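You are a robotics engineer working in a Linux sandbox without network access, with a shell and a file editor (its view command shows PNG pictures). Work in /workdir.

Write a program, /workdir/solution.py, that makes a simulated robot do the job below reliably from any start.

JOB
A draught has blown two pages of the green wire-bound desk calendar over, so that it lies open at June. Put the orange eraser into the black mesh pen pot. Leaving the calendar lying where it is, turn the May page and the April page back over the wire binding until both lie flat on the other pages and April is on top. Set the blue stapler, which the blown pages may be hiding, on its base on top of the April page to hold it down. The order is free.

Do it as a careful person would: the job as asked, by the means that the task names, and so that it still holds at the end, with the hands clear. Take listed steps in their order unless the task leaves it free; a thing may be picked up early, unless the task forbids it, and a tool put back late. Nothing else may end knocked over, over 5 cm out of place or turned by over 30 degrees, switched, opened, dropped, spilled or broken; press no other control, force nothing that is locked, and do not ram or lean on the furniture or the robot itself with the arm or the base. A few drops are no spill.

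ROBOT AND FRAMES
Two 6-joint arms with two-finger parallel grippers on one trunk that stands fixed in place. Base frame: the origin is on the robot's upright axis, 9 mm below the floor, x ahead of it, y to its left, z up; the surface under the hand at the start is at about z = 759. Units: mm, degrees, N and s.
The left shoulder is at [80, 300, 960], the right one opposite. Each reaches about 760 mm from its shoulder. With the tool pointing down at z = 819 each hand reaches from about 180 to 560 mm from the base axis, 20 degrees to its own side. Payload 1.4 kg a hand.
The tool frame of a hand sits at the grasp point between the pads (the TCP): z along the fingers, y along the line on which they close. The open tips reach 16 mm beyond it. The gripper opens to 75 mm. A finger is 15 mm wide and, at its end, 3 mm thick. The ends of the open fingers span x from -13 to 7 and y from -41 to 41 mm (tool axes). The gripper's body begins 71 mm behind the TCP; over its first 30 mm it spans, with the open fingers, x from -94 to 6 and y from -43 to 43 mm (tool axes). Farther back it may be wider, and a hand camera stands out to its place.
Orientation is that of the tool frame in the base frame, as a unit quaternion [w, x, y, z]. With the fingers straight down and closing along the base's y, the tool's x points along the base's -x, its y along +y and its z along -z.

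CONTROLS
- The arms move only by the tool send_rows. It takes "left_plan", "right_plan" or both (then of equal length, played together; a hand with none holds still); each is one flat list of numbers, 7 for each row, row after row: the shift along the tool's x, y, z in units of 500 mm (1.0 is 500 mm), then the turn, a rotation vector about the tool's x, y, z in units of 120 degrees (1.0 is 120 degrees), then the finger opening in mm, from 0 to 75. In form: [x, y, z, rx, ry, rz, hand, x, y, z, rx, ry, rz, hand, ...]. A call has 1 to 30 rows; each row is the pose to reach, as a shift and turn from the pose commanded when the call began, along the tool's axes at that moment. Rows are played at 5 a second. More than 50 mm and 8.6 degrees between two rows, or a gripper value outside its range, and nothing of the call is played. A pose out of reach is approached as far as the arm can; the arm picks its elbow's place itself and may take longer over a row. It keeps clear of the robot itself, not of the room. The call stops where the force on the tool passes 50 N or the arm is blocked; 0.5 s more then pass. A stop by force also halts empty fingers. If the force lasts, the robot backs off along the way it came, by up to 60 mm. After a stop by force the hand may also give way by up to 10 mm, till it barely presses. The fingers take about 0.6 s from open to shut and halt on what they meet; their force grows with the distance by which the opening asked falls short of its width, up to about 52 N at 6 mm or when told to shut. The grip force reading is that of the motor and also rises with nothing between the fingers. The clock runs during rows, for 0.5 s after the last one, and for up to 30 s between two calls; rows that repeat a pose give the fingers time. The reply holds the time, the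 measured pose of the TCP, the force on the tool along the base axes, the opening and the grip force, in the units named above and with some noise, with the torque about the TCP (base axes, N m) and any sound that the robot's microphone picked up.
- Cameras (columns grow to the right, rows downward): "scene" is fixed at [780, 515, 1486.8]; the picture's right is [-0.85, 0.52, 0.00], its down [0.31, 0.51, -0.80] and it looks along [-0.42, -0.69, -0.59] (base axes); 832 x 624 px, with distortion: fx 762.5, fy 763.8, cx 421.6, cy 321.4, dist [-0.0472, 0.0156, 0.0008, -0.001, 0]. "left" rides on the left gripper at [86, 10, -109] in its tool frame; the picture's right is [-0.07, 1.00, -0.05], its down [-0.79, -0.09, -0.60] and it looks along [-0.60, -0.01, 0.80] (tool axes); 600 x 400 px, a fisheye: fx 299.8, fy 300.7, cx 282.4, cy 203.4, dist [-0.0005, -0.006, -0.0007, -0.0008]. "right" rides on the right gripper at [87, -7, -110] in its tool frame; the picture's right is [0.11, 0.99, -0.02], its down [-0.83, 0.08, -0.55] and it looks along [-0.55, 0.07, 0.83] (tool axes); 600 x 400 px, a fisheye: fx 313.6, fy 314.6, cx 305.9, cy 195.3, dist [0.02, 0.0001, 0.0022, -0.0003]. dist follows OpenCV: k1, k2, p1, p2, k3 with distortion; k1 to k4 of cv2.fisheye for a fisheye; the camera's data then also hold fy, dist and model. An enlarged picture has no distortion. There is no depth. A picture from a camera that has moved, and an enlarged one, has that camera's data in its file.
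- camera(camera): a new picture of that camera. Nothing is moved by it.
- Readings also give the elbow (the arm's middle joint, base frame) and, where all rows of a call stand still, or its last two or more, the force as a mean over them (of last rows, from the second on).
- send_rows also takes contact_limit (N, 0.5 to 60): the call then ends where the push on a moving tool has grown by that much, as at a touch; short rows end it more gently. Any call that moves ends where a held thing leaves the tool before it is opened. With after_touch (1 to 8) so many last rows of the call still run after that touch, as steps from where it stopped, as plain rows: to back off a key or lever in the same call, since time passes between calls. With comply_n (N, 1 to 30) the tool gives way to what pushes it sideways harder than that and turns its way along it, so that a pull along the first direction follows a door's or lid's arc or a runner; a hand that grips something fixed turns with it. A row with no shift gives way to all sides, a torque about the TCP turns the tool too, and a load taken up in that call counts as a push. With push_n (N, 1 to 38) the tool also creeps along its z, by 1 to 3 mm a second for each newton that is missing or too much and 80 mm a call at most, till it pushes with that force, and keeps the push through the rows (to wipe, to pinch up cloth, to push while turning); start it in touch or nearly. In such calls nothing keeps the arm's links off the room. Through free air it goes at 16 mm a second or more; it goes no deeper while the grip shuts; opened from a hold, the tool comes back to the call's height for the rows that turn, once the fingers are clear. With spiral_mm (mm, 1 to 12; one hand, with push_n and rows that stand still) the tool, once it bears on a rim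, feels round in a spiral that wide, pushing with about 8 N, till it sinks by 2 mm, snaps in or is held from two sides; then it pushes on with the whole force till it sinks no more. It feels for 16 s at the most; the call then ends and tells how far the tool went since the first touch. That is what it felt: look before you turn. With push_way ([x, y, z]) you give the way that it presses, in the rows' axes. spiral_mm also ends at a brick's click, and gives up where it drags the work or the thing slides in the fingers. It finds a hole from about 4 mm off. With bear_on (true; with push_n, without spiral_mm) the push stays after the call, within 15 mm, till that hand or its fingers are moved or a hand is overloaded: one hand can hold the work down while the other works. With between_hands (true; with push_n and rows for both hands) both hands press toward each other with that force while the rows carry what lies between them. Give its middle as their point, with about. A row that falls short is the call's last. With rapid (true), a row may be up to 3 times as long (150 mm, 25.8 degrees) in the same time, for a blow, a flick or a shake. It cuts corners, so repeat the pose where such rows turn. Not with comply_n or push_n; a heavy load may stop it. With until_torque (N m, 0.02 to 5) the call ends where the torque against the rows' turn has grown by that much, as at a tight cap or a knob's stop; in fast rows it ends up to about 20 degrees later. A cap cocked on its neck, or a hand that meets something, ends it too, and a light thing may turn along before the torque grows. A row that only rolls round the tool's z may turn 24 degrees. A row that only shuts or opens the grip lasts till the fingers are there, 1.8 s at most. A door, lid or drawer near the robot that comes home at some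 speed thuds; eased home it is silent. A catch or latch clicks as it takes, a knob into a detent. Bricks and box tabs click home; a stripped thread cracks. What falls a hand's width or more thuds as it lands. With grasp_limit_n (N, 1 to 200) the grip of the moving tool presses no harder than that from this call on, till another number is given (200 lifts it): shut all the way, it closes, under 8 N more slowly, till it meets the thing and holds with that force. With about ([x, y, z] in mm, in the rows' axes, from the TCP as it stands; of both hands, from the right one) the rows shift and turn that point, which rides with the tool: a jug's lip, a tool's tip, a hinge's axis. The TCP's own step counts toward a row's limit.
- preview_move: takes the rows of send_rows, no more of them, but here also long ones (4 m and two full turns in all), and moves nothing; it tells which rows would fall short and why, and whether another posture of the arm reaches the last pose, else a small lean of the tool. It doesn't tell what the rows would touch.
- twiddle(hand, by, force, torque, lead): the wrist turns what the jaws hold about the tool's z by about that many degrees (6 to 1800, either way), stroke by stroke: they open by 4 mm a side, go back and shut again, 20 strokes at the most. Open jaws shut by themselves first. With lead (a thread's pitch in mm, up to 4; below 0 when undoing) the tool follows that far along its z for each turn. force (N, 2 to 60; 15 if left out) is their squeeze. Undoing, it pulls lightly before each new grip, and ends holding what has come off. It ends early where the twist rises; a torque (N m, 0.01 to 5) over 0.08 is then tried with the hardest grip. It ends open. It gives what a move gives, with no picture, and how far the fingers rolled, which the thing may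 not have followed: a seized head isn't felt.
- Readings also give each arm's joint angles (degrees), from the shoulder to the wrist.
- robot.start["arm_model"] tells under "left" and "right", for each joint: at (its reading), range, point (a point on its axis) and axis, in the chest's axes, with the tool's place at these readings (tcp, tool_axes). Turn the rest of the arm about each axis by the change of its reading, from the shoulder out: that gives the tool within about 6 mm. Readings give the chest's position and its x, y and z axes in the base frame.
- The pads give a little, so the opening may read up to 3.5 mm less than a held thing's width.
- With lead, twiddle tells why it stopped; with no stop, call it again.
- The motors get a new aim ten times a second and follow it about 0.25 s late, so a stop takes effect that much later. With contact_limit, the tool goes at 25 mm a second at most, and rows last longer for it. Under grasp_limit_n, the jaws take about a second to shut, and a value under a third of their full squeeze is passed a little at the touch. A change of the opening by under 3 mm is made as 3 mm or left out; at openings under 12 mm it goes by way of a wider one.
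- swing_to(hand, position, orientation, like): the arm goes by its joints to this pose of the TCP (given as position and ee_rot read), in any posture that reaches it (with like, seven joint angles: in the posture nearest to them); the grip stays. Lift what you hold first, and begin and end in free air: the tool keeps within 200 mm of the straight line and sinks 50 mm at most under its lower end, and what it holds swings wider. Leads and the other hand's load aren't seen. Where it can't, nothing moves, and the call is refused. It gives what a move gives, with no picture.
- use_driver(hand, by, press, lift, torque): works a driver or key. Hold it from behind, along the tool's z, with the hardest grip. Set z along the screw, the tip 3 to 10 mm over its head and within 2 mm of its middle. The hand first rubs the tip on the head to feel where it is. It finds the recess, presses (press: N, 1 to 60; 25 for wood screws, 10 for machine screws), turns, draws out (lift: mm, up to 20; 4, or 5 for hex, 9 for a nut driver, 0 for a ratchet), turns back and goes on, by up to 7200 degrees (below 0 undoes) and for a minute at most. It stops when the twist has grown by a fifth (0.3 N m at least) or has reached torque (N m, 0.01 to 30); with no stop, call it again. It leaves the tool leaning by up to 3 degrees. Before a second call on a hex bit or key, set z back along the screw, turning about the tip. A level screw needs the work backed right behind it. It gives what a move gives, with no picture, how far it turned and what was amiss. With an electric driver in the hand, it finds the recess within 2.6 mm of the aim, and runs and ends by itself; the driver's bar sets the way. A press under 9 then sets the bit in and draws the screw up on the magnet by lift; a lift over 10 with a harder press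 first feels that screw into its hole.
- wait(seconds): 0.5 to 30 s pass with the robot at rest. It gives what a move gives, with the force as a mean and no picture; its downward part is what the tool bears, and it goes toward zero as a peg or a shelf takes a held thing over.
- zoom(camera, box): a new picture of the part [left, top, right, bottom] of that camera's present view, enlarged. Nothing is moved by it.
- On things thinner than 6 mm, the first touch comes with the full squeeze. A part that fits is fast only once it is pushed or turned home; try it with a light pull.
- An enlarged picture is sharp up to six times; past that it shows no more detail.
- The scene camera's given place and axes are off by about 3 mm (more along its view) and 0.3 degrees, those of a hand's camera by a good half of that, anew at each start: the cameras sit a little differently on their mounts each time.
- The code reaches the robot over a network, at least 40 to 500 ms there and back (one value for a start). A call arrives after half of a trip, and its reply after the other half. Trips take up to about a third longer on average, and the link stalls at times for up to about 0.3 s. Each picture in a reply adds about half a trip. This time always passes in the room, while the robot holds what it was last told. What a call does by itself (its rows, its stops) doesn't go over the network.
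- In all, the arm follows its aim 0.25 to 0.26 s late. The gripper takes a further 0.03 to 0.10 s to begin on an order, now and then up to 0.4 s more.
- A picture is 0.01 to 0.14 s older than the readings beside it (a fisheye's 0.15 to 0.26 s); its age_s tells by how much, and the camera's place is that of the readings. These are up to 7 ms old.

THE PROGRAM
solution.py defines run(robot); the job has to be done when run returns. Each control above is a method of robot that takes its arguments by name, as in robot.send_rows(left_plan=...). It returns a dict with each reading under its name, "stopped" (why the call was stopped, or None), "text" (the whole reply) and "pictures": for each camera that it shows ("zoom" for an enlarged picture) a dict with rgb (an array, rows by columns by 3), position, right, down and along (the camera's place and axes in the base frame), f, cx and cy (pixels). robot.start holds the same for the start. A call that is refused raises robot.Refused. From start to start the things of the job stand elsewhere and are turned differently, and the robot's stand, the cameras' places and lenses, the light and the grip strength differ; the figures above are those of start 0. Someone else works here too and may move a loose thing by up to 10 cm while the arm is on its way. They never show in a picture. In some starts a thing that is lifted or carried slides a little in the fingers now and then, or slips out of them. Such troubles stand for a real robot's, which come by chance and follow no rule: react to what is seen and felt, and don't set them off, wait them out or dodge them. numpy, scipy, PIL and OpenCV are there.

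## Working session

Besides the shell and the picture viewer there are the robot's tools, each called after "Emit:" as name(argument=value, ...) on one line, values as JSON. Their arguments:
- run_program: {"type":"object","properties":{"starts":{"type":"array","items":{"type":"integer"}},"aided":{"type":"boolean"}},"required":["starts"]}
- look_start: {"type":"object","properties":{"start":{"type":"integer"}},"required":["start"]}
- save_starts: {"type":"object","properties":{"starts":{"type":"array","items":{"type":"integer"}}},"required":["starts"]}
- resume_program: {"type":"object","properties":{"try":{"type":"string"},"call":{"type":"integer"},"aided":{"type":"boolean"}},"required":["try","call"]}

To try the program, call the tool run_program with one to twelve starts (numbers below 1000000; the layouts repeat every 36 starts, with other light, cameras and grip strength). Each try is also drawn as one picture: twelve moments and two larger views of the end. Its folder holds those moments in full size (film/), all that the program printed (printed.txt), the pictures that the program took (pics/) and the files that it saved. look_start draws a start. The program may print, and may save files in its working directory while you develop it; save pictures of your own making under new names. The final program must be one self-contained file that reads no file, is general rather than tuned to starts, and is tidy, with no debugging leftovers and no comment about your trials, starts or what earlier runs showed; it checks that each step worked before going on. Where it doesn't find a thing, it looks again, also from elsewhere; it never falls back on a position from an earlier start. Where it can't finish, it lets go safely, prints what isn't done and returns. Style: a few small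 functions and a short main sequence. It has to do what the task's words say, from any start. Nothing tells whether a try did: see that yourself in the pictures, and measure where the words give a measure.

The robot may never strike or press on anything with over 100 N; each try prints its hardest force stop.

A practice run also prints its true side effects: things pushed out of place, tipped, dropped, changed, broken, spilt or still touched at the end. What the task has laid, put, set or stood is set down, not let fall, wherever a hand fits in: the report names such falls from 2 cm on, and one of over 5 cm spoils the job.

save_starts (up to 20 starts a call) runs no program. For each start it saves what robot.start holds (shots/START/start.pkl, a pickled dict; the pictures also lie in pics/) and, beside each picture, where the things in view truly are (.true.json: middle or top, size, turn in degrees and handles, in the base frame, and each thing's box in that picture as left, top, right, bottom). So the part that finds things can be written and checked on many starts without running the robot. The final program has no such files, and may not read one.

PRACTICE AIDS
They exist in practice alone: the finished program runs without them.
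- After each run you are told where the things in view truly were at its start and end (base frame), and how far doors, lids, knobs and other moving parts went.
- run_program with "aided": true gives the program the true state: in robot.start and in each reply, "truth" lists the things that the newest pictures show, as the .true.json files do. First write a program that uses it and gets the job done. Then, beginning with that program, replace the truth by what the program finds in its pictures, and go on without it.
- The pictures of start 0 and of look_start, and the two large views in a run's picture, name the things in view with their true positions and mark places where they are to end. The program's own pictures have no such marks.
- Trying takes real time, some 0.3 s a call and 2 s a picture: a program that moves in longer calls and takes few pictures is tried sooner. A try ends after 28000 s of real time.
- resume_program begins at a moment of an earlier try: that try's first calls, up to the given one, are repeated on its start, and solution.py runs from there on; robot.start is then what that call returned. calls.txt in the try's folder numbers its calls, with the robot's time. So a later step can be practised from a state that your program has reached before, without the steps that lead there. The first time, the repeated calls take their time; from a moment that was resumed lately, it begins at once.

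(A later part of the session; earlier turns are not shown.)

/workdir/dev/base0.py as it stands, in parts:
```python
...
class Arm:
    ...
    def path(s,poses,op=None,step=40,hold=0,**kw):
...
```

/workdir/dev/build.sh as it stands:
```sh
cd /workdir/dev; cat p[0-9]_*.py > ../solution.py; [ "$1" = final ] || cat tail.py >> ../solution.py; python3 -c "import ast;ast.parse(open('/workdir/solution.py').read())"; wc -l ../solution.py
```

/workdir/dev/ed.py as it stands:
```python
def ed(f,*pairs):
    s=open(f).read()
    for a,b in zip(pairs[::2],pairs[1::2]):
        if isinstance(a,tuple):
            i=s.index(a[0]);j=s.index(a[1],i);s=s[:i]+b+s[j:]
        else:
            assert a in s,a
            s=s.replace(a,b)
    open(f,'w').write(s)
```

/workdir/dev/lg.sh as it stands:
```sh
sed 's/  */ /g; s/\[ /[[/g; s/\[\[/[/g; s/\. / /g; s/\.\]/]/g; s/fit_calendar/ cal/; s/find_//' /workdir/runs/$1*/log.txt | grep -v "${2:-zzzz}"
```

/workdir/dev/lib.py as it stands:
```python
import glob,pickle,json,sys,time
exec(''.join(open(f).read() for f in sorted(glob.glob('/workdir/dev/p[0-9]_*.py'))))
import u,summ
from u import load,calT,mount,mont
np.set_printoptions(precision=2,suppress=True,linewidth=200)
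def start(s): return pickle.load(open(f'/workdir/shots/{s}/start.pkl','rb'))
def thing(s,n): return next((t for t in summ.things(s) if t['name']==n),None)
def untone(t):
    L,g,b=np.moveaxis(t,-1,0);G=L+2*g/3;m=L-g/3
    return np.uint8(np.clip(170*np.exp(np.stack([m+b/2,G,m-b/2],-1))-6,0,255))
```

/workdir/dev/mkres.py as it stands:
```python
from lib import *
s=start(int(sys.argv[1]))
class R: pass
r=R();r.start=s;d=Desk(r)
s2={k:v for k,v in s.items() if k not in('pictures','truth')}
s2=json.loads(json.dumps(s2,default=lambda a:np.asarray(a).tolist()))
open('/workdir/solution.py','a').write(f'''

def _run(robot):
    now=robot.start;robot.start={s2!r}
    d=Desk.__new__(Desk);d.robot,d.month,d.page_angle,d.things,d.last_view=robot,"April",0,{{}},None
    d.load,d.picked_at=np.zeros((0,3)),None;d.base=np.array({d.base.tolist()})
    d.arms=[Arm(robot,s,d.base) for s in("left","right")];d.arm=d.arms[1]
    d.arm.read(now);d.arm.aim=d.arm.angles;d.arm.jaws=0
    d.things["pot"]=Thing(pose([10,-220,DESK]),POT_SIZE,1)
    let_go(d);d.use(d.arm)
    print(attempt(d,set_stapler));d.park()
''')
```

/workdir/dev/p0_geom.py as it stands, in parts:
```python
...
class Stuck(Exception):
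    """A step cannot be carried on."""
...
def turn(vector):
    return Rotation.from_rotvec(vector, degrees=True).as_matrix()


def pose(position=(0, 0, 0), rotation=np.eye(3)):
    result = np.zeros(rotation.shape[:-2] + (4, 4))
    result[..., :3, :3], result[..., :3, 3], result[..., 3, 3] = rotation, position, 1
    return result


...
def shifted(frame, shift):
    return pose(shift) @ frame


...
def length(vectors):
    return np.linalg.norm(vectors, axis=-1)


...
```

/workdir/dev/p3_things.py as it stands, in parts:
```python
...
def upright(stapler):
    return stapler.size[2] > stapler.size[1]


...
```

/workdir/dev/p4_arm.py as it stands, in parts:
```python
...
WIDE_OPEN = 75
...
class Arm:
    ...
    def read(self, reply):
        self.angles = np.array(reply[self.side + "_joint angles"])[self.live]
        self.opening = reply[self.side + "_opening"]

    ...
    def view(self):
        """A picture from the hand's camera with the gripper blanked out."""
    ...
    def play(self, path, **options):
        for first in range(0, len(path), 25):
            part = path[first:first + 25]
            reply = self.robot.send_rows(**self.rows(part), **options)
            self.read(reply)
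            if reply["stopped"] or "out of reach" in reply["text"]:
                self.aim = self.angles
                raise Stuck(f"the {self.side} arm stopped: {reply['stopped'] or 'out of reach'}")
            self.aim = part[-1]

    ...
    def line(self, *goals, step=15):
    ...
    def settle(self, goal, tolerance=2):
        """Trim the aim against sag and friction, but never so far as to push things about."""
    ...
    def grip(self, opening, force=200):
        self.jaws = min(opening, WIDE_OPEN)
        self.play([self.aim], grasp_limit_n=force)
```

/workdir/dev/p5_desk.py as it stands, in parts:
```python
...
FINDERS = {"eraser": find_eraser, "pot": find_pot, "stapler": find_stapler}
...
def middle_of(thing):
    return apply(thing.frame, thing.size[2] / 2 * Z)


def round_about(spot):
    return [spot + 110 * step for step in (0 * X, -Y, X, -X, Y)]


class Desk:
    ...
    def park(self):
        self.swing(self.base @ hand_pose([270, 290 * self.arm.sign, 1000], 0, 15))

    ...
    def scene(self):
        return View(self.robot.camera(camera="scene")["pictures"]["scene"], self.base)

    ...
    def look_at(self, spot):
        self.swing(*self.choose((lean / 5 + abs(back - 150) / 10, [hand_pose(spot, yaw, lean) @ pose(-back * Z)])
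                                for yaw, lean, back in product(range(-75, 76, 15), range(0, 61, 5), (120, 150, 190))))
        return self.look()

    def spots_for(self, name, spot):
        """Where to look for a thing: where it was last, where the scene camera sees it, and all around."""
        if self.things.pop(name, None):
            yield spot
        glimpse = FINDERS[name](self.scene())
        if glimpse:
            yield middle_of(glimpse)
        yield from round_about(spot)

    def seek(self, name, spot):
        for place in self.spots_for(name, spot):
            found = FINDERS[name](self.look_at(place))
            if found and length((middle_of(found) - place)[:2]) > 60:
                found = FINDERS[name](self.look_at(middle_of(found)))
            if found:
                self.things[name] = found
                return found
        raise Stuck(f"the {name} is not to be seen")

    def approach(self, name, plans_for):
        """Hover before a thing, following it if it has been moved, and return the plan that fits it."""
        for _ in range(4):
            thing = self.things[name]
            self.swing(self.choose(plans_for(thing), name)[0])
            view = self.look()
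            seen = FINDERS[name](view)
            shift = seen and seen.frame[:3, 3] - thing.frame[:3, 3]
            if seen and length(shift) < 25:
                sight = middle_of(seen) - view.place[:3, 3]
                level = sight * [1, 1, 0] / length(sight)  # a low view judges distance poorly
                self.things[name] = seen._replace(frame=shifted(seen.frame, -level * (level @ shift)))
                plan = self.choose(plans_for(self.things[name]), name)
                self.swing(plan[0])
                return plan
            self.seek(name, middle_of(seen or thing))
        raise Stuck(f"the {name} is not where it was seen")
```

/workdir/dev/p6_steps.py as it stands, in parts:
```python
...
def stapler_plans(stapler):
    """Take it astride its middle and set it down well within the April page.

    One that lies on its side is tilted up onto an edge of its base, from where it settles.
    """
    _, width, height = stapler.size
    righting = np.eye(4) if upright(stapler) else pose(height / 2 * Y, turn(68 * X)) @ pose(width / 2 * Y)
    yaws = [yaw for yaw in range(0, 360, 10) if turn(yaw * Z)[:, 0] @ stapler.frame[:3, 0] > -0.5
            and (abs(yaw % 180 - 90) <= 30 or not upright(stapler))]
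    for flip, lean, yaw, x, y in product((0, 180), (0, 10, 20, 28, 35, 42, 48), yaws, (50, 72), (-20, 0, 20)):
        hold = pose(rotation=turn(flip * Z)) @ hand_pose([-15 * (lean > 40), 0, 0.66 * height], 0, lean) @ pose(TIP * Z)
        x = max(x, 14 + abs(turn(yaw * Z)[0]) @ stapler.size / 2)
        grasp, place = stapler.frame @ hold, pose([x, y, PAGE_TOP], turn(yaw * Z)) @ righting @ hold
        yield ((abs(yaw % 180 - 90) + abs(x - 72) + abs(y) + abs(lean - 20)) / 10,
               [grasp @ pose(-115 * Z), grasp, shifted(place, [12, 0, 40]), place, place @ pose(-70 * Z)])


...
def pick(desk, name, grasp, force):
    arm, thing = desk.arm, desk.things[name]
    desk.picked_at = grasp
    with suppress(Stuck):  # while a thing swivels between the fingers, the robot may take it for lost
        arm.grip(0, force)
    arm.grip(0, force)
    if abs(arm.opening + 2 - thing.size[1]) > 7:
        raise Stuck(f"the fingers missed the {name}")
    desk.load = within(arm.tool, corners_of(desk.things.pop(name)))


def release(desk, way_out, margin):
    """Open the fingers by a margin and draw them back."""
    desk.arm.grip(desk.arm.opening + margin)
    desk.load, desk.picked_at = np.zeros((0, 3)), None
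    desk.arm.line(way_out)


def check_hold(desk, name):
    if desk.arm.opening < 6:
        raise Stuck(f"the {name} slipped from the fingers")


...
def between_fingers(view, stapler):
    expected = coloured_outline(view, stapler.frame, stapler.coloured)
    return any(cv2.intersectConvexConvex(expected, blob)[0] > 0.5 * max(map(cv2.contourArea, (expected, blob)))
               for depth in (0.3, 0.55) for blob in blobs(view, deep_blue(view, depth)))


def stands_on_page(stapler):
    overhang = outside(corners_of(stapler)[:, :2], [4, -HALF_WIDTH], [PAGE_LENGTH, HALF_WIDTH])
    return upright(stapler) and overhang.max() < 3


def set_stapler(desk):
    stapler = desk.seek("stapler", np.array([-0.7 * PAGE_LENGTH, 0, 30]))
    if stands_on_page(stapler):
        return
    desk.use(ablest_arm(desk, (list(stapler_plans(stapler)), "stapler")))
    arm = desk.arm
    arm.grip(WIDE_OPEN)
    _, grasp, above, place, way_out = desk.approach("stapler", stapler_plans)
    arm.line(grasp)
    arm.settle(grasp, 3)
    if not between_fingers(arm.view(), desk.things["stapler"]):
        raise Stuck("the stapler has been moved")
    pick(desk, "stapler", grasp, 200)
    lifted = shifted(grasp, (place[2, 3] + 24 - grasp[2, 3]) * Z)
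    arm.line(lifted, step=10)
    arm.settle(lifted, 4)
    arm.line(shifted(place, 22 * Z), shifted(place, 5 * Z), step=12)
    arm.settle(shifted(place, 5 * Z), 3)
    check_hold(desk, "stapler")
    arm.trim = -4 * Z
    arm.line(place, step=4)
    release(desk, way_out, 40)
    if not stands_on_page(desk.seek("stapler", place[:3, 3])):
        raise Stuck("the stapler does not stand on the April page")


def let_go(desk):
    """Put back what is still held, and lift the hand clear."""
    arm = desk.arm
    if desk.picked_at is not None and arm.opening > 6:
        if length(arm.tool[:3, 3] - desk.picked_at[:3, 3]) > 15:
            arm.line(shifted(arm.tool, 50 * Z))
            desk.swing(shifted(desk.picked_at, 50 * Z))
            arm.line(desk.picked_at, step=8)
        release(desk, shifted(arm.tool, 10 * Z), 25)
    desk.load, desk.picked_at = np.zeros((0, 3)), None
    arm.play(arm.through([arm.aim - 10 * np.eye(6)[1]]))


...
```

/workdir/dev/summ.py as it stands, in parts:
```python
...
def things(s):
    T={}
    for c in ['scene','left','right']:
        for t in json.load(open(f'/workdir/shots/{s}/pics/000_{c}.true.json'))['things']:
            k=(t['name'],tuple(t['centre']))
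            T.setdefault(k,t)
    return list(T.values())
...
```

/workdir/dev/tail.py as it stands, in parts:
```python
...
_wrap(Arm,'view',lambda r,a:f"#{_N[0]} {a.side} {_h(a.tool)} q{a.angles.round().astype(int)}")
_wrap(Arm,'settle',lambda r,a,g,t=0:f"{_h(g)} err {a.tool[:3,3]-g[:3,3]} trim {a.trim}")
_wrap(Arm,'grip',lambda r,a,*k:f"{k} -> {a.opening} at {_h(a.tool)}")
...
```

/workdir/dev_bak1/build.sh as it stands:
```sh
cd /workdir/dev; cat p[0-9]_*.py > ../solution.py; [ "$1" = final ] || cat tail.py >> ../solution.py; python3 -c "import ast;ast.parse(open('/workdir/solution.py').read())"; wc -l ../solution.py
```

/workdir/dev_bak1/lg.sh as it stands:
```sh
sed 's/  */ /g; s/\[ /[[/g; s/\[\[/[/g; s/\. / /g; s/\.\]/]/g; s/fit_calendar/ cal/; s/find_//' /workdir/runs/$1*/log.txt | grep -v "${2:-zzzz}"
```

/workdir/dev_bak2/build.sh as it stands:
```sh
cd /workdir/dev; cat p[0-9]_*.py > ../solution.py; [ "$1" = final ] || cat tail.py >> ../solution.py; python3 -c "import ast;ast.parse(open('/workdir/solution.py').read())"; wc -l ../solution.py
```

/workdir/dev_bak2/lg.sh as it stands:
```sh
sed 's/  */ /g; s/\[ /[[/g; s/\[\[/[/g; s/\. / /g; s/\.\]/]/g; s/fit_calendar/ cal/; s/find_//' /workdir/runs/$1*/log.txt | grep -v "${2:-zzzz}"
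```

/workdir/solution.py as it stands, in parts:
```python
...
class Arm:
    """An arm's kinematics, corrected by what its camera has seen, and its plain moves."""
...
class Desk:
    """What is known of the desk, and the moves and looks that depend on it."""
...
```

View /workdir/runs/026_start241/film.png

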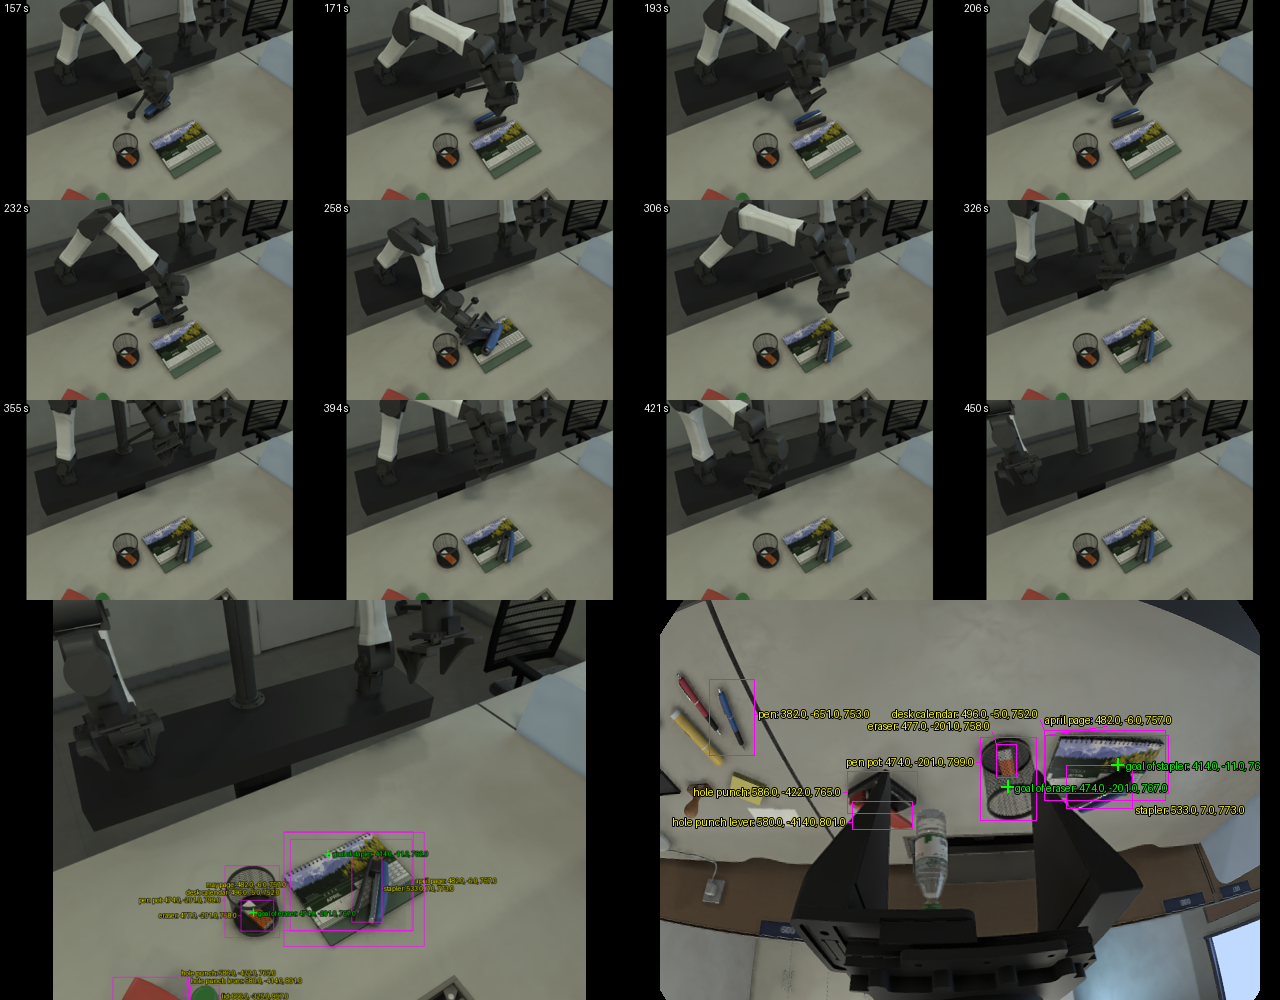

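```bash
cd /workdir/dev && sh lg.sh 026_start241 | sed -n 8,52p
```

```text
stands_on_page False
rank left stapler n188 50 [-56 9 1] yaw-96 lean10 . [83 25 55] yaw-10 lean68
rank right stapler n42 13 [-55 17 1] yaw84 lean20 . [48 -7 54] yaw-30 lean69
grip (75,) -> 74.5 at [-120 -30 175] yaw59 lean15
rank right stapler n42 13 [-55 17 1] yaw84 lean20 . [48 -7 54] yaw-30 lean69
view #15 right [-62 -24 112] yaw83 lean19 q[37 35 80 57 76 -48]
calendar April [-0.9 0.9 3.6] [-1.7 1.7 -1.6] 0.68
stapler hand [-53 7 -6] y83 [139 52 35] 0.91
rank right stapler n44 13 [-52 14 2] yaw83 lean20 . [50 -7 55] yaw-30 lean69
settle [-52 14 2] yaw83 lean20 err [1.4 -0.1 1.3] trim [-0.2 0.8 -4 ]
view #21 right [-50 14 4] yaw83 lean20 q[41 51 78 43 76 -44]
between_fingers True
 > 22 heard: thud
grip (0, 200) -> 44.4 at [-51 15 3] yaw83 lean20
grip (0, 200) -> 44.4 at [-51 15 3] yaw83 lean20
 > 24 stopped in row 5 (right hand): the held thing left the tool; the commanded pose is now the measured one
!! STUCK in set_stapler the right arm stopped: stopped in row 5 (right hand): the held thing left the tool; the commanded pose is now the measured one
let_go ====== done
stapler scene [-74 7 -6] y82 [138 51 35] 0.71
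view #30 right [-100 -20 151] yaw45 lean15 q[43 32 76 65 90 -5]
calendar April [1.9 1.3 -3.6] [1.2 -0.8 1.6] 0.72
stapler hand [-71 9 -6] y79 [135 50 34] 0.89
stands_on_page False
rank left stapler n160 50 [-72 7 1] yaw-101 lean10 . [83 25 55] yaw-10 lean68
rank right stapler n74 10 [-70 15 2] yaw79 lean20 . [41 -20 54] yaw-40 lean69
grip (75,) -> 74.9 at [-101 -17 157] yaw44 lean13
rank right stapler n74 10 [-70 15 2] yaw79 lean20 . [41 -20 54] yaw-40 lean69
view #35 right [-78 -23 112] yaw79 lean20 q[39 31 86 53 77 -42]
calendar April [1.2 -2.7 -0.5] [0.1 0.6 0.2] 0.72
stapler hand [-68 11 -6] y78 [142 53 36] 0.92
rank right stapler n72 10 [-67 15 3] yaw78 lean20 . [45 -20 56] yaw-40 lean69
settle [-67 15 3] yaw78 lean20 err [0.1 -0 0.6] trim [-0.1 0.9 -3 ]
view #41 right [-67 15 3] yaw79 lean20 q[41 47 86 37 77 -39]
between_fingers True
 > 42 heard: thud
grip (0, 200) -> 44.4 at [-67 16 3] yaw78 lean20
grip (0, 200) -> 44.4 at [-67 16 3] yaw78 lean20
settle [-67 15 46] yaw78 lean20 err [-0.7 -0.6 -3.8] trim [3.1 4.9 10.2]
settle [102 12 36] yaw-40 lean69 err [-0.5 0 -0.7] trim [6.6 4.8 13.2]
grip (84.4,) -> 74.9 at [105 14 39] yaw-39 lean71
stapler scene [48 -29 4] y-53 [144 37 54] 0.93
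view #57 right [3 -55 171] yaw29 lean20 q[31 41 57 68 90 -2]
calendar April [-38.6 -15.3 -0.1] [0.1 -0.2 1 ] 0.50
stapler hand None
view #61 right [33 -27 178] yaw30 lean26 q[32 42 56 63 90 -2]
```

```bash
cd /workdir/dev && sh lg.sh 026_start241 | grep "stapler scene"; python3 - <<'E'
from ed import ed
ed('p5_desk.py',
('    def spots_for','    def approach'),
'''    def spots_for(self, name, spot):
        """Where to look for a thing: where it was last, where the scene camera sees it, and all around."""
        if name in self.things:
            yield spot
            del self.things[name]
        glimpse = FINDERS[name](self.scene())
        if glimpse:
            yield middle_of(glimpse)
        yield from round_about(spot)

    def seek(self, name, spot):
        """Find a thing with the hand's camera, or failing that with the scene camera and the arm out of its way."""
        for place in self.spots_for(name, spot):
            found = FINDERS[name](self.look_at(place))
            if found and length((middle_of(found) - place)[:2]) > 60:
                found = FINDERS[name](self.look_at(middle_of(found)))
            if found:
                break
        else:
            self.park()
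            found = FINDERS[name](self.scene())
        if not found:
            raise Stuck(f"the {name} is not to be seen")
        self.things[name] = found
        return found

''')
ed('p6_steps.py',
'''pose(height / 2 * Y, turn(68 * X))''','''pose([0, height / 2, 10], turn(68 * X))''',
('    pick(desk, "stapler", grasp, 200)','\n\n\ndef let_go'),
'''    pick(desk, "stapler", grasp, 200 if upright(stapler) else 14)  # gripped from base to cover, it must not snap shut
    lifted = shifted(grasp, (place[2, 3] + 20 - grasp[2, 3]) * Z)
    arm.line(lifted, step=10)
    arm.settle(lifted, 4)
    arm.line(shifted(place, 20 * Z), shifted(place, 8 * Z), step=12)
    arm.settle(shifted(place, 8 * Z), 3)
    check_hold(desk, "stapler")
    if upright(stapler):
        arm.trim = -4 * Z  # the arm's sag now sets it down
    arm.line(place, step=4)
    release(desk, way_out, WIDE_OPEN)
    desk.things["stapler"] = stapler._replace(frame=place @ inv(grasp) @ stapler.frame)
    if not stands_on_page(desk.seek("stapler", place[:3, 3])):
        raise Stuck("the stapler does not stand on the April page")''',
'''    if not between_fingers(arm.view(), desk.things["stapler"]):''',
'''    stapler = desk.things["stapler"]
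    if not between_fingers(arm.view(), stapler):''')
E
sh build.sh && python3 mkres.py 241
```

```text
stapler scene None
stapler scene [-74 7 -6] y82 [138 51 35] 0.71
stapler scene [48 -29 4] y-53 [144 37 54] 0.93
stapler scene [95 0 4] y-33 [141 53 36] 0.92
stapler scene [95 0 4] y-33 [140 52 36] 0.92
stapler scene [94 0 4] y-33 [143 53 36] 0.92
1053 ../solution.py
```

Emit:
resume_program(try="022_start241", call=89)

```text
start 241: the program crashed; ended at 482 s after 171 calls; force stops 0; side effects: none; picture: runs/027_start241/film.png
truly, at the start (base frame, mm): eraser middle [501.0, -54.0, 763.0], turned 3.0 degrees; pen pot middle [469.0, -206.0, 799.0], turned -87.0 degrees; april page middle [385.0, 10.0, 782.0], turned to 155.3 degrees (shut 0.0, open 335.0); may page middle [385.0, 10.0, 782.0], turned to 155.2 degrees (shut 0.0, open 335.0); stapler middle [338.0, -1.0, 762.0], turned -75.0 degrees; desk calendar middle [530.0, 18.0, 752.0], turned 93.0 degrees; hole punch lever middle [580.0, -414.0, 801.0], turned to -0.0 degrees (shut 0.0, open 16.0); hole punch middle [586.0, -422.0, 765.0], turned -143.0 degrees; sparkling water bottle middle [666.0, -325.0, 854.0], turned 101.0 degrees; lid middle [666.0, -325.0, 957.0], turned 101.0 degrees; stapler arm middle [338.0, -3.0, 785.0], turned to -0.0 degrees (shut 0.0, open 9.0); june page middle [516.0, 17.0, 757.0], turned to 0.2 degrees (shut 0.0, open 335.0); july page middle [516.0, 17.0, 756.0], turned to 0.2 degrees (shut 0.0, open 335.0); august page middle [516.0, 17.0, 756.0], turned to 0.1 degrees (shut 0.0, open 335.0); september page middle [516.0, 17.0, 756.0], turned to 0.1 degrees (shut 0.0, open 335.0); october page middle [516.0, 17.0, 755.0], turned to 0.1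 degrees (shut 0.0, open 335.0)
truly, at the end (base frame, mm): eraser middle [477.0, -201.0, 758.0], turned -159.0 degrees; pen pot middle [474.0, -201.0, 799.0], turned -89.0 degrees; april page middle [518.0, 14.0, 757.0], turned to 0.1 degrees (shut 0.0, open 335.0); may page middle [518.0, 14.0, 757.0], turned to 0.1 degrees (shut 0.0, open 335.0); stapler middle [558.0, 33.0, 773.0], turned 153.0 degrees; desk calendar middle [532.0, 15.0, 752.0], turned 94.0 degrees; lid middle [666.0, -325.0, 957.0], turned 101.0 degrees; hole punch lever middle [580.0, -414.0, 801.0], turned to -0.0 degrees (shut 0.0, open 16.0); hole punch middle [586.0, -422.0, 765.0], turned -143.0 degrees; sparkling water bottle middle [666.0, -325.0, 854.0], turned 101.0 degrees
truly, parts that move: april page turns from 0 (shut) to 335 (open) degrees: 155.3 at the start, 0.1 to 155.3 on the way, 0.1 at the end; may page turns from 0 (shut) to 335 (open) degrees: 155.2 at the start, 0.1 to 155.2 on the way, 0.1 at the end; hole punch lever turns from 0 (shut) to 16 (open) degrees: -0 at the start, -0 to -0 on the way, -0 at the end; stapler arm turns from 0 (shut) to 9 (open) degrees: -0 at the start, -0 to 0.2 on the way, -0 at the end; june page turns from 0 (shut) to 335 (open) degrees: 0.2 at the start, 0.1 to 0.2 on the way, 0.1 at the end; july page turns from 0 (shut) to 335 (open) degrees: 0.2 at the start, 0.1 to 0.2 on the way, 0.1 at the end; august page turns from 0 (shut) to 335 (open) degrees: 0.1 at the start, 0.1 to 0.1 on the way, 0.1 at the end; september page turns from 0 (shut) to 335 (open) degrees: 0.1 at the start, 0 to 0.1 on the way, 0 at the end
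stuck: the right arm stopped: out of reach
stuck: the right arm has no room or no reach
stuck: the fingers missed the stapler
stuck: the fingers missed the stapler
stuck: the fingers missed the stapler
the fingers missed the stapler
Traceback (most recent call last):
  File "solution.py", line 1053, in run
    t=_t.process_time();_run(_R(robot));log('cpu',round(_t.process_time()-t),'calls',_N[0])
                        ~~~~^^^^^^^^^^^
  File "solution.py", line 1064, in _run
    print(attempt(d,set_stapler));d.park()
                                  ~~~~~~^^
  File "solution.py", line 674, in park
    self.swing(self.base @ hand_pose([270, 290 * self.arm.sign, 1000], 0, 15))
    ~~~~~~~~~~^^^^^^^^^^^^^^^^^^^^^^^^^^^^^^^^^^^^^^^^^^^^^^^^^^^^^^^^^^^^^^^^
  File "solution.py", line 670, in swing
    arm.play(min((arm.through([arm.aim + first * SHOULDER_UP, end + last * SHOULDER_UP, end])
    ~~~~~~~~^^^^^^^^^^^^^^^^^^^^^^^^^^^^^^^^^^^^^^^^^^^^^^^^^^^^^^^^^^^^^^^^^^^^^^^^^^^^^^^^^
  File "solution.py", line 533, in play
    raise Stuck(f"the {self.side} arm stopped: {reply['stopped'] or 'out of reach'}")
<run_path>.Stuck: the left arm stopped: out of reach
```

View /workdir/runs/027_start241/film.png

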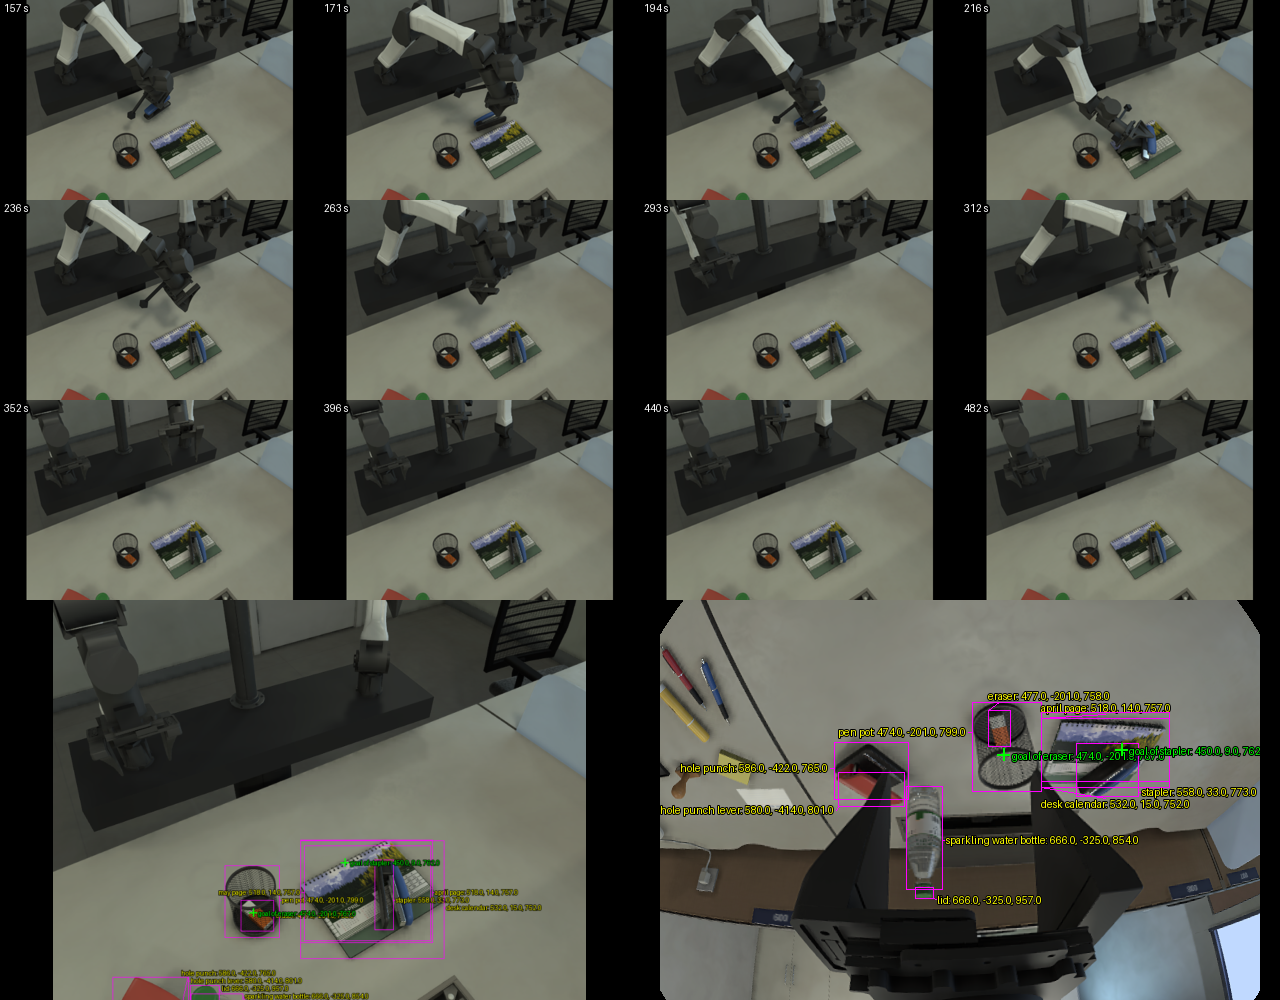

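```bash
cd /workdir/dev && sh lg.sh 027_start241 "calendar\|let_go\|stands" | sed -n '11,$p' | cut -c1-260
```

```text
rank right stapler n76 11 [-52 19 3] yaw83 lean28 . [46 -21 64] yaw-30 lean71
settle [-52 19 3] yaw83 lean28 err [-0.1 -0.1 0.8] trim [1.2 2.6 -1.5]
view #21 right [-52 19 4] yaw83 lean28 q[38 46 90 30 70 -45]
between_fingers True
grip (0, 14) -> 52.8 at [-52 19 4] yaw83 lean28
grip (0, 14) -> 52.8 at [-52 19 4] yaw83 lean28
settle [-52 19 52] yaw83 lean28 err [0 -1.5 -1.4] trim [5.2 6.2 15 ]
settle [103 13 49] yaw-30 lean71 err [0.4 1.1 1.1] trim [7.5 5.6 16.4]
 > 31 right hand out of reach, approached as far as the arm can: row 1 (row 1: the arm can't take that pose from this posture; short by 0.0 mm and 4.0 degrees)
!! STUCK in grip the right arm stopped: out of reach
grip (99.5,) -> 74.5 at [-38 26 26] yaw82 lean28
stapler scene [120 30 4] y-16 [133 50 34] 0.83
view #43 right [74 -16 170] yaw46 lean31 q[30 53 39 63 81 -17]
stapler hand None
view #47 right [-104 -26 187] yaw59 lean16 q[42 26 77 68 85 -20]
stapler hand None
view #51 right [-111 -115 190] yaw30 lean10 q[32 18 87 70 90 -2]
stapler hand None
view #55 right [-24 -22 189] yaw30 lean20 q[37 38 58 68 92 3]
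stapler hand None
view #59 right [-215 -13 189] yaw45 lean11 q[56 15 91 68 92 7]
stapler hand None
view #63 right [-127 78 187] yaw45 lean20 q[54 36 63 66 93 5]
stapler hand [119 33 3] y-31 [134 50 34] 0.72
view #67 right [62 -1 170] yaw29 lean31 q[34 51 43 60 91 0]
stapler hand None
stapler scene [120 30 4] y-16 [133 50 34] 0.83
rank left stapler n311 5 [127 28 12] yaw-16 lean28 . [30 18 63] yaw-80 lean71
rank right stapler n40 11 [117 31 15] yaw-16 lean48 . [19 24 58] yaw-50 lean75
grip (75,) -> 74.5 at [-182 -292 255] yaw-3 lean16
rank right stapler n40 11 [117 31 15] yaw-16 lean48 . [19 24 58] yaw-50 lean75
view #76 right [45 60 115] yaw-16 lean49 q[49 55 54 47 131 50]
stapler hand [117 33 4] y-31 [136 51 35] 0.85
rank right stapler n0 
!! STUCK in set_stapler the right arm has no room or no reach
view #81 right [-124 -2 186] yaw15 lean16 q[47 27 76 68 98 28]
stapler hand [118 32 4] y-30 [133 50 34] 0.71
view #85 right [52 18 170] yaw14 lean31 q[38 54 37 64 100 17]
stapler hand [113 27 4] y-32 [136 51 34] 0.74
rank left stapler n305 4 [118 24 11] yaw-32 lean20 . [31 18 64] yaw-90 lean69
rank right stapler n0 
view #91 left [-97 25 293] yaw-29 lean36 q[49 7 82 60 109 16]
view #95 left [-94 -65 288] yaw-43 lean39 q[56 20 68 57 108 7]
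view #99 left [-6 33 301] yaw-29 lean45 q[38 10 81 46 104 4]
view #103 left [-177 17 273] yaw-44 lean25 q[60 8 81 72 106 14]
grip (75,) -> 74.9 at [-184 11 284] yaw-46 lean30
rank left stapler n314 4 [120 23 12] yaw-32 lean28 . [30 18 63] yaw-80 lean71
view #108 left [-54 54 271] yaw-30 lean43 q[38 3 96 44 100 7]
stapler hand [104 32 4] y-17 [138 52 35] 0.88
rank left stapler n302 4 [114 29 12] yaw-17 lean20 . [31 18 65] yaw-90 lean69
settle [114 29 12] yaw-17 lean20 err [-91.2 0.2 170.7] trim [12 -1.6 -9 ]
view #117 left [27 28 185] yaw-16 lean36 q[33 28 82 42 102 19]
between_fingers True
grip (0, 14) -> 0.7 at [28 27 185] yaw-16 lean36
grip (0, 14) -> 0.7 at [28 27 185] yaw-16 lean36
!! STUCK in set_stapler the fingers missed the stapler
view #124 left [-250 16 284] yaw-43 lean25 q[68 6 82 79 106 27]
stapler hand [119 33 4] y-30 [131 49 33] 0.82
view #128 left [-73 69 310] yaw-29 lean40 q[38 2 86 58 100 9]
stapler hand [102 33 4] y-31 [144 54 37] 0.91
rank left stapler n272 3 [107 30 13] yaw-31 lean20 . [31 18 66] yaw-90 lean69
rank right stapler n0 
grip (75,) -> 74.9 at [-73 69 310] yaw-29 lean40
rank left stapler n272 3 [107 30 13] yaw-31 lean20 . [31 18 66] yaw-90 lean69
view #133 left [-57 53 281] yaw-29 lean36 q[38 10 82 58 100 9]
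stapler hand [116 31 4] y-31 [139 52 35] 0.92
rank left stapler n296 4 [114 30 12] yaw-31 lean20 . [31 18 65] yaw-90 lean69
settle [114 30 12] yaw-31 lean20 err [-93.1 0.1 167.3] trim [12 2.3 -9 ]
view #142 left [25 30 181] yaw-30 lean35 q[34 28 82 41 98 6]
between_fingers True
grip (0, 14) -> 0.0 at [29 28 184] yaw-30 lean36
grip (0, 14) -> 0.0 at [29 28 184] yaw-30 lean36
!! STUCK in set_stapler the fingers missed the stapler
view #149 left [-252 14 281] yaw-43 lean24 q[69 7 82 79 106 28]
stapler hand [117 33 4] y-31 [133 50 34] 0.82
view #153 left [-77 65 307] yaw-28 lean40 q[40 4 86 58 103 12]
stapler hand [112 34 4] y-31 [140 52 35] 0.89
rank left stapler n299 4 [118 30 13] yaw-31 lean28 . [30 18 64] yaw-80 lean71
rank right stapler n0 
grip (75,) -> 74.9 at [-77 64 308] yaw-29 lean40
rank left stapler n299 4 [118 30 13] yaw-31 lean28 . [30 18 64] yaw-80 lean71
view #158 left [-56 56 272] yaw-30 lean43 q[39 3 96 44 101 8]
stapler hand [114 32 4] y-31 [140 52 35] 0.89
rank left stapler n304 4 [119 29 13] yaw-31 lean28 . [30 18 64] yaw-80 lean71
settle [119 29 13] yaw-31 lean28 err [-93.3 -0.6 169.2] trim [12 -0.1 -9 ]
view #167 left [29 28 184] yaw-30 lean43 q[34 22 94 27 98 4]
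between_fingers True
grip (0, 14) -> 0.0 at [30 27 185] yaw-30 lean43
grip (0, 14) -> 0.0 at [30 27 185] yaw-30 lean43
!! STUCK in set_stapler the fingers missed the stapler
 > 171 left hand out of reach, approached as far as the arm can: row 22 (row 22: joint 4 at its end (1 is at the shoulder); short by 22.0 mm and 2.0 degrees)
```

```bash
cd /workdir/dev && python3 - <<'E'
from ed import ed
ed('p4_arm.py',
'''            part = path[first:first + 25]
''','''            part, sag = path[first:first + 25], self.aim - self.angles
''',
'''                self.aim = self.angles
''','''                self.aim = self.angles if reply["stopped"] else self.angles + sag
''',
'''        self.play([self.aim], grasp_limit_n=force)
''','''        with suppress(Stuck):  # whether a thing is held is told by the opening
            self.play([self.aim], grasp_limit_n=force)
''')
ed('p6_steps.py',
'''    with suppress(Stuck):  # while a thing swivels between the fingers, the robot may take it for lost
        arm.grip(0, force)
    arm.grip(0, force)
''','''    for _ in range(2):  # a thing that swivels between the fingers may cut the first grip short
        arm.grip(0, force)
''')
ed('tail.py','trim {a.trim}"','trim {a.trim} q{a.aim.round().astype(int)}"')
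ed('mkres.py','d.arm.read(now);d.arm.aim=d.arm.angles;d.arm.jaws=0','for a in d.arms:a.read(now);a.aim=a.angles\n    d.arm.jaws=0')
E
sh build.sh && python3 mkres.py 241
```

```text
1053 ../solution.py
```

Emit:
resume_program(try="022_start241", call=89)

```text
start 241: the program ran to its end; ended at 530 s after 202 calls; force stops 0; side effects: stapler was let fall 4 cm into its place; picture: runs/028_start241/film.png
truly, at the start (base frame, mm): eraser middle [501.0, -54.0, 763.0], turned 3.0 degrees; pen pot middle [469.0, -206.0, 799.0], turned -87.0 degrees; april page middle [385.0, 10.0, 782.0], turned to 155.3 degrees (shut 0.0, open 335.0); may page middle [385.0, 10.0, 782.0], turned to 155.2 degrees (shut 0.0, open 335.0); stapler middle [338.0, -1.0, 762.0], turned -75.0 degrees; desk calendar middle [530.0, 18.0, 752.0], turned 93.0 degrees; hole punch lever middle [580.0, -414.0, 801.0], turned to -0.0 degrees (shut 0.0, open 16.0); hole punch middle [586.0, -422.0, 765.0], turned -143.0 degrees; sparkling water bottle middle [666.0, -325.0, 854.0], turned 101.0 degrees; lid middle [666.0, -325.0, 957.0], turned 101.0 degrees; stapler arm middle [338.0, -3.0, 785.0], turned to -0.0 degrees (shut 0.0, open 9.0); june page middle [516.0, 17.0, 757.0], turned to 0.2 degrees (shut 0.0, open 335.0); july page middle [516.0, 17.0, 756.0], turned to 0.2 degrees (shut 0.0, open 335.0); august page middle [516.0, 17.0, 756.0], turned to 0.1 degrees (shut 0.0, open 335.0); september page middle [516.0, 17.0, 756.0], turned to 0.1 degrees (shut 0.0, open 335.0); october page middle [516.0, 17.0, 755.0], turned to 0.1 degrees (shut 0.0, open 335.0)
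truly, at the end (base frame, mm): eraser middle [477.0, -201.0, 758.0], turned -159.0 degrees; pen pot middle [474.0, -201.0, 799.0], turned -89.0 degrees; april page middle [516.0, 8.0, 757.0], turned to 0.3 degrees (shut 0.0, open 335.0); may page middle [516.0, 8.0, 757.0], turned to 0.3 degrees (shut 0.0, open 335.0); stapler middle [634.0, 120.0, 769.0], turned 149.0 degrees; desk calendar middle [530.0, 9.0, 752.0], turned 91.0 degrees; lid middle [666.0, -325.0, 957.0], turned 101.0 degrees; hole punch lever middle [580.0, -414.0, 801.0], turned to -0.0 degrees (shut 0.0, open 16.0); hole punch middle [586.0, -422.0, 765.0], turned -143.0 degrees; sparkling water bottle middle [666.0, -325.0, 854.0], turned 101.0 degrees
truly, parts that move: april page turns from 0 (shut) to 335 (open) degrees: 155.3 at the start, 0.1 to 155.3 on the way, 0.3 at the end; may page turns from 0 (shut) to 335 (open) degrees: 155.2 at the start, 0.1 to 155.2 on the way, 0.3 at the end; hole punch lever turns from 0 (shut) to 16 (open) degrees: -0 at the start, -0 to -0 on the way, -0 at the end; stapler arm turns from 0 (shut) to 9 (open) degrees: -0 at the start, -0 to 0.4 on the way, -0 at the end; june page turns from 0 (shut) to 335 (open) degrees: 0.2 at the start, 0.1 to 0.2 on the way, 0.2 at the end; july page turns from 0 (shut) to 335 (open) degrees: 0.2 at the start, 0.1 to 0.2 on the way, 0.2 at the end; august page turns from 0 (shut) to 335 (open) degrees: 0.1 at the start, 0 to 0.1 on the way, 0.1 at the end; september page turns from 0 (shut) to 335 (open) degrees: 0.1 at the start, 0 to 0.1 on the way, 0.1 at the end
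stuck: the stapler does not stand on the April page
stuck: the stapler has been moved
stuck: the fingers missed the stapler
stuck: the fingers missed the stapler
stuck: the left arm stopped: stopped in row 1 (left hand): the held thing left the tool; the commanded pose is now the measured one
the left arm stopped: stopped in row 1 (left hand): the held thing left the tool; the commanded pose is now the measured one
```

```bash
cd /workdir/dev && sh lg.sh 028_start241 "calendar\|let_go" | sed -n '11,70p' | cut -c1-260
```

```text
stapler hand [-53 12 -6] y83 [141 53 36] 0.93
rank right stapler n78 11 [-52 19 3] yaw83 lean28 . [47 -21 65] yaw-30 lean71
settle [-52 19 3] yaw83 lean28 err [0.4 -0.4 0.9] trim [1.2 2.1 -1.9] q[39 47 89 30 70 -45]
view #21 right [-52 19 4] yaw83 lean28 q[38 46 90 30 70 -45]
between_fingers True
grip (0, 14) -> 52.8 at [-50 20 4] yaw83 lean28
grip (0, 14) -> 52.8 at [-50 20 4] yaw83 lean28
settle [-52 19 53] yaw83 lean28 err [0.5 -0.4 -3.9] trim [4.7 5.7 11.7] q[39 41 83 41 70 -44]
settle [104 13 49] yaw-30 lean71 err [0.8 0.1 -1.6] trim [7.8 6.5 18.6] q[27 52 105 -43 85 76]
 > 31 right hand out of reach, approached as far as the arm can: row 1 (row 1: the arm can't take that pose from this posture; short by 0.0 mm and 3.0 degrees)
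grip (127.8,) -> 74.9 at [103 12 39] yaw-34 lean66
allows NO [36 -27 183] yaw30 lean25
view #38 right [26 -12 185] yaw14 lean28 q[36 44 52 63 99 16]
stapler hand None
stapler scene [179 107 -6] y-27 [135 50 34] 0.74
view #43 right [101 58 134] yaw29 lean38 q[37 65 28 54 94 3]
stapler hand None
allows NO [36 -27 183] yaw30 lean25
view #48 right [34 -25 179] yaw30 lean28 q[33 42 56 59 91 0]
stapler hand None
view #52 right [36 -115 185] yaw15 lean22 q[24 39 59 65 93 5]
stapler hand None
view #56 right [121 -43 169] yaw29 lean37 q[26 52 46 51 87 -5]
stapler hand None
view #60 right [-47 -27 192] yaw44 lean18 q[37 36 60 72 87 -10]
stapler hand None
view #64 right [35 53 178] yaw45 lean33 q[38 50 44 58 85 -8]
stapler hand None
stapler scene [179 107 -6] y-27 [136 51 34] 0.75
stands_on_page False
!! STUCK in set_stapler the stapler does not stand on the April page
view #71 right [-118 -24 191] yaw45 lean13 q[44 26 76 70 89 -4]
stapler hand None
stapler scene [179 107 -6] y-27 [135 50 34] 0.74
view #76 right [99 61 131] yaw30 lean38 q[37 66 27 54 93 2]
stapler hand None
view #80 right [-114 -23 183] yaw44 lean13 q[43 28 76 69 89 -5]
stapler hand None
view #84 right [-112 -117 188] yaw30 lean8 q[32 21 84 73 90 -2]
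stapler hand None
view #88 right [-27 -24 182] yaw30 lean17 q[36 41 55 72 91 2]
stapler hand None
view #92 right [-216 -13 190] yaw45 lean8 q[55 18 88 72 91 6]
stapler hand None
view #96 right [-130 75 183] yaw45 lean17 q[54 38 60 70 92 5]
stapler hand None
stapler scene [179 110 -6] y-30 [136 51 35] 0.72
stands_on_page False
rank left stapler n253 27 [186 106 3] yaw-30 lean28 . [30 18 64] yaw-80 lean71
rank right stapler n0 
view #103 left [36 29 145] yaw-30 lean20 q[31 41 63 56 92 4]
grip (75,) -> 74.9 at [35 28 159] yaw-32 lean25
rank left stapler n265 27 [186 106 3] yaw-30 lean28 . [30 18 64] yaw-80 lean71
view #108 left [139 134 111] yaw-30 lean29 q[14 50 59 47 82 -9]
stapler hand [181 104 -6] y-25 [135 50 34] 0.83
rank left stapler n267 21 [186 102 2] yaw-25 lean28 . [30 18 63] yaw-80 lean71
settle [186 102 2] yaw-25 lean28 err [1.7 -1.5 7.5] trim [0.7 10.7 -9 ] q[14 75 37 45 85 -4]
view #117 left [187 100 9] yaw-26 lean30 q[15 74 36 46 83 -3]
between_fingers False
!! STUCK in set_stapler the stapler has been moved
```

View /workdir/runs/028_start241/film.png

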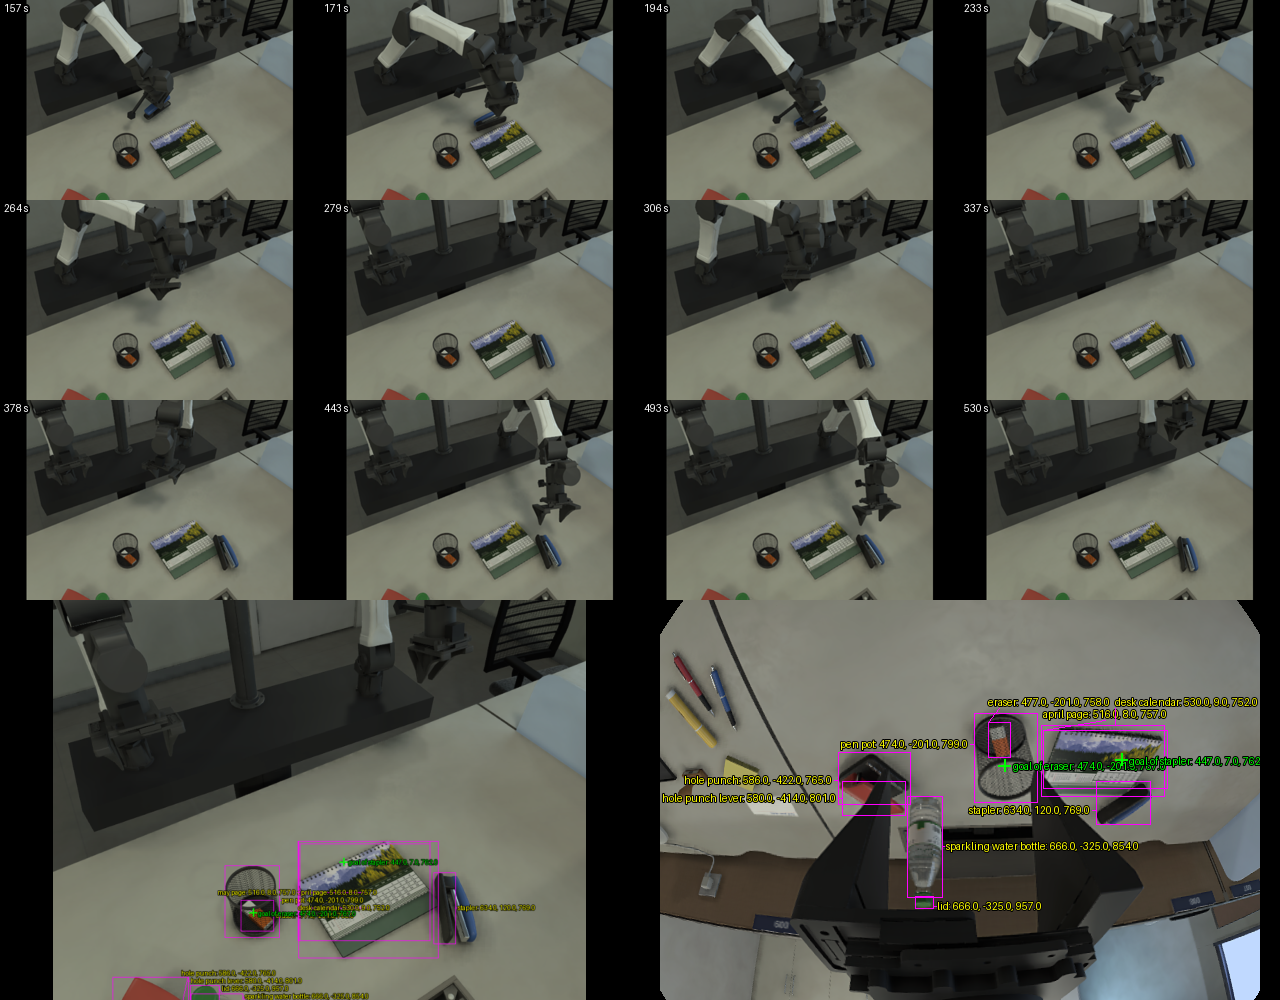

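```bash
cd /workdir/dev && cat > shots.py <<'E'

_orig=Arm.play
def _play(a,path,**o):
    try:
        if _ON[0] and len(path)>3:
            for i in range(0,len(path),3):
                _orig(a,path[i:i+3],**o);a.robot.zoom(camera='scene',box=[330,280,570,500])
        else:_orig(a,path,**o)
    finally:
        if _ON[0] and len(path)<=3:a.robot.zoom(camera='scene',box=[330,280,570,500])
Arm.play=_play;_ON=[0]
_ch=check_hold
def check_hold(d,n):_ON[0]=1;_ch(d,n)
_look=Desk.look
def _l(d):
    if _ON[0]: _look(d);raise SystemExit
    return _look(d)
Desk.look=_l
_r2=_run
def _run(r):
    with suppress(SystemExit):_r2(r)
E
sh build.sh && python3 mkres.py 241 && cat shots.py >> ../solution.py
```

```text
1053 ../solution.py
```

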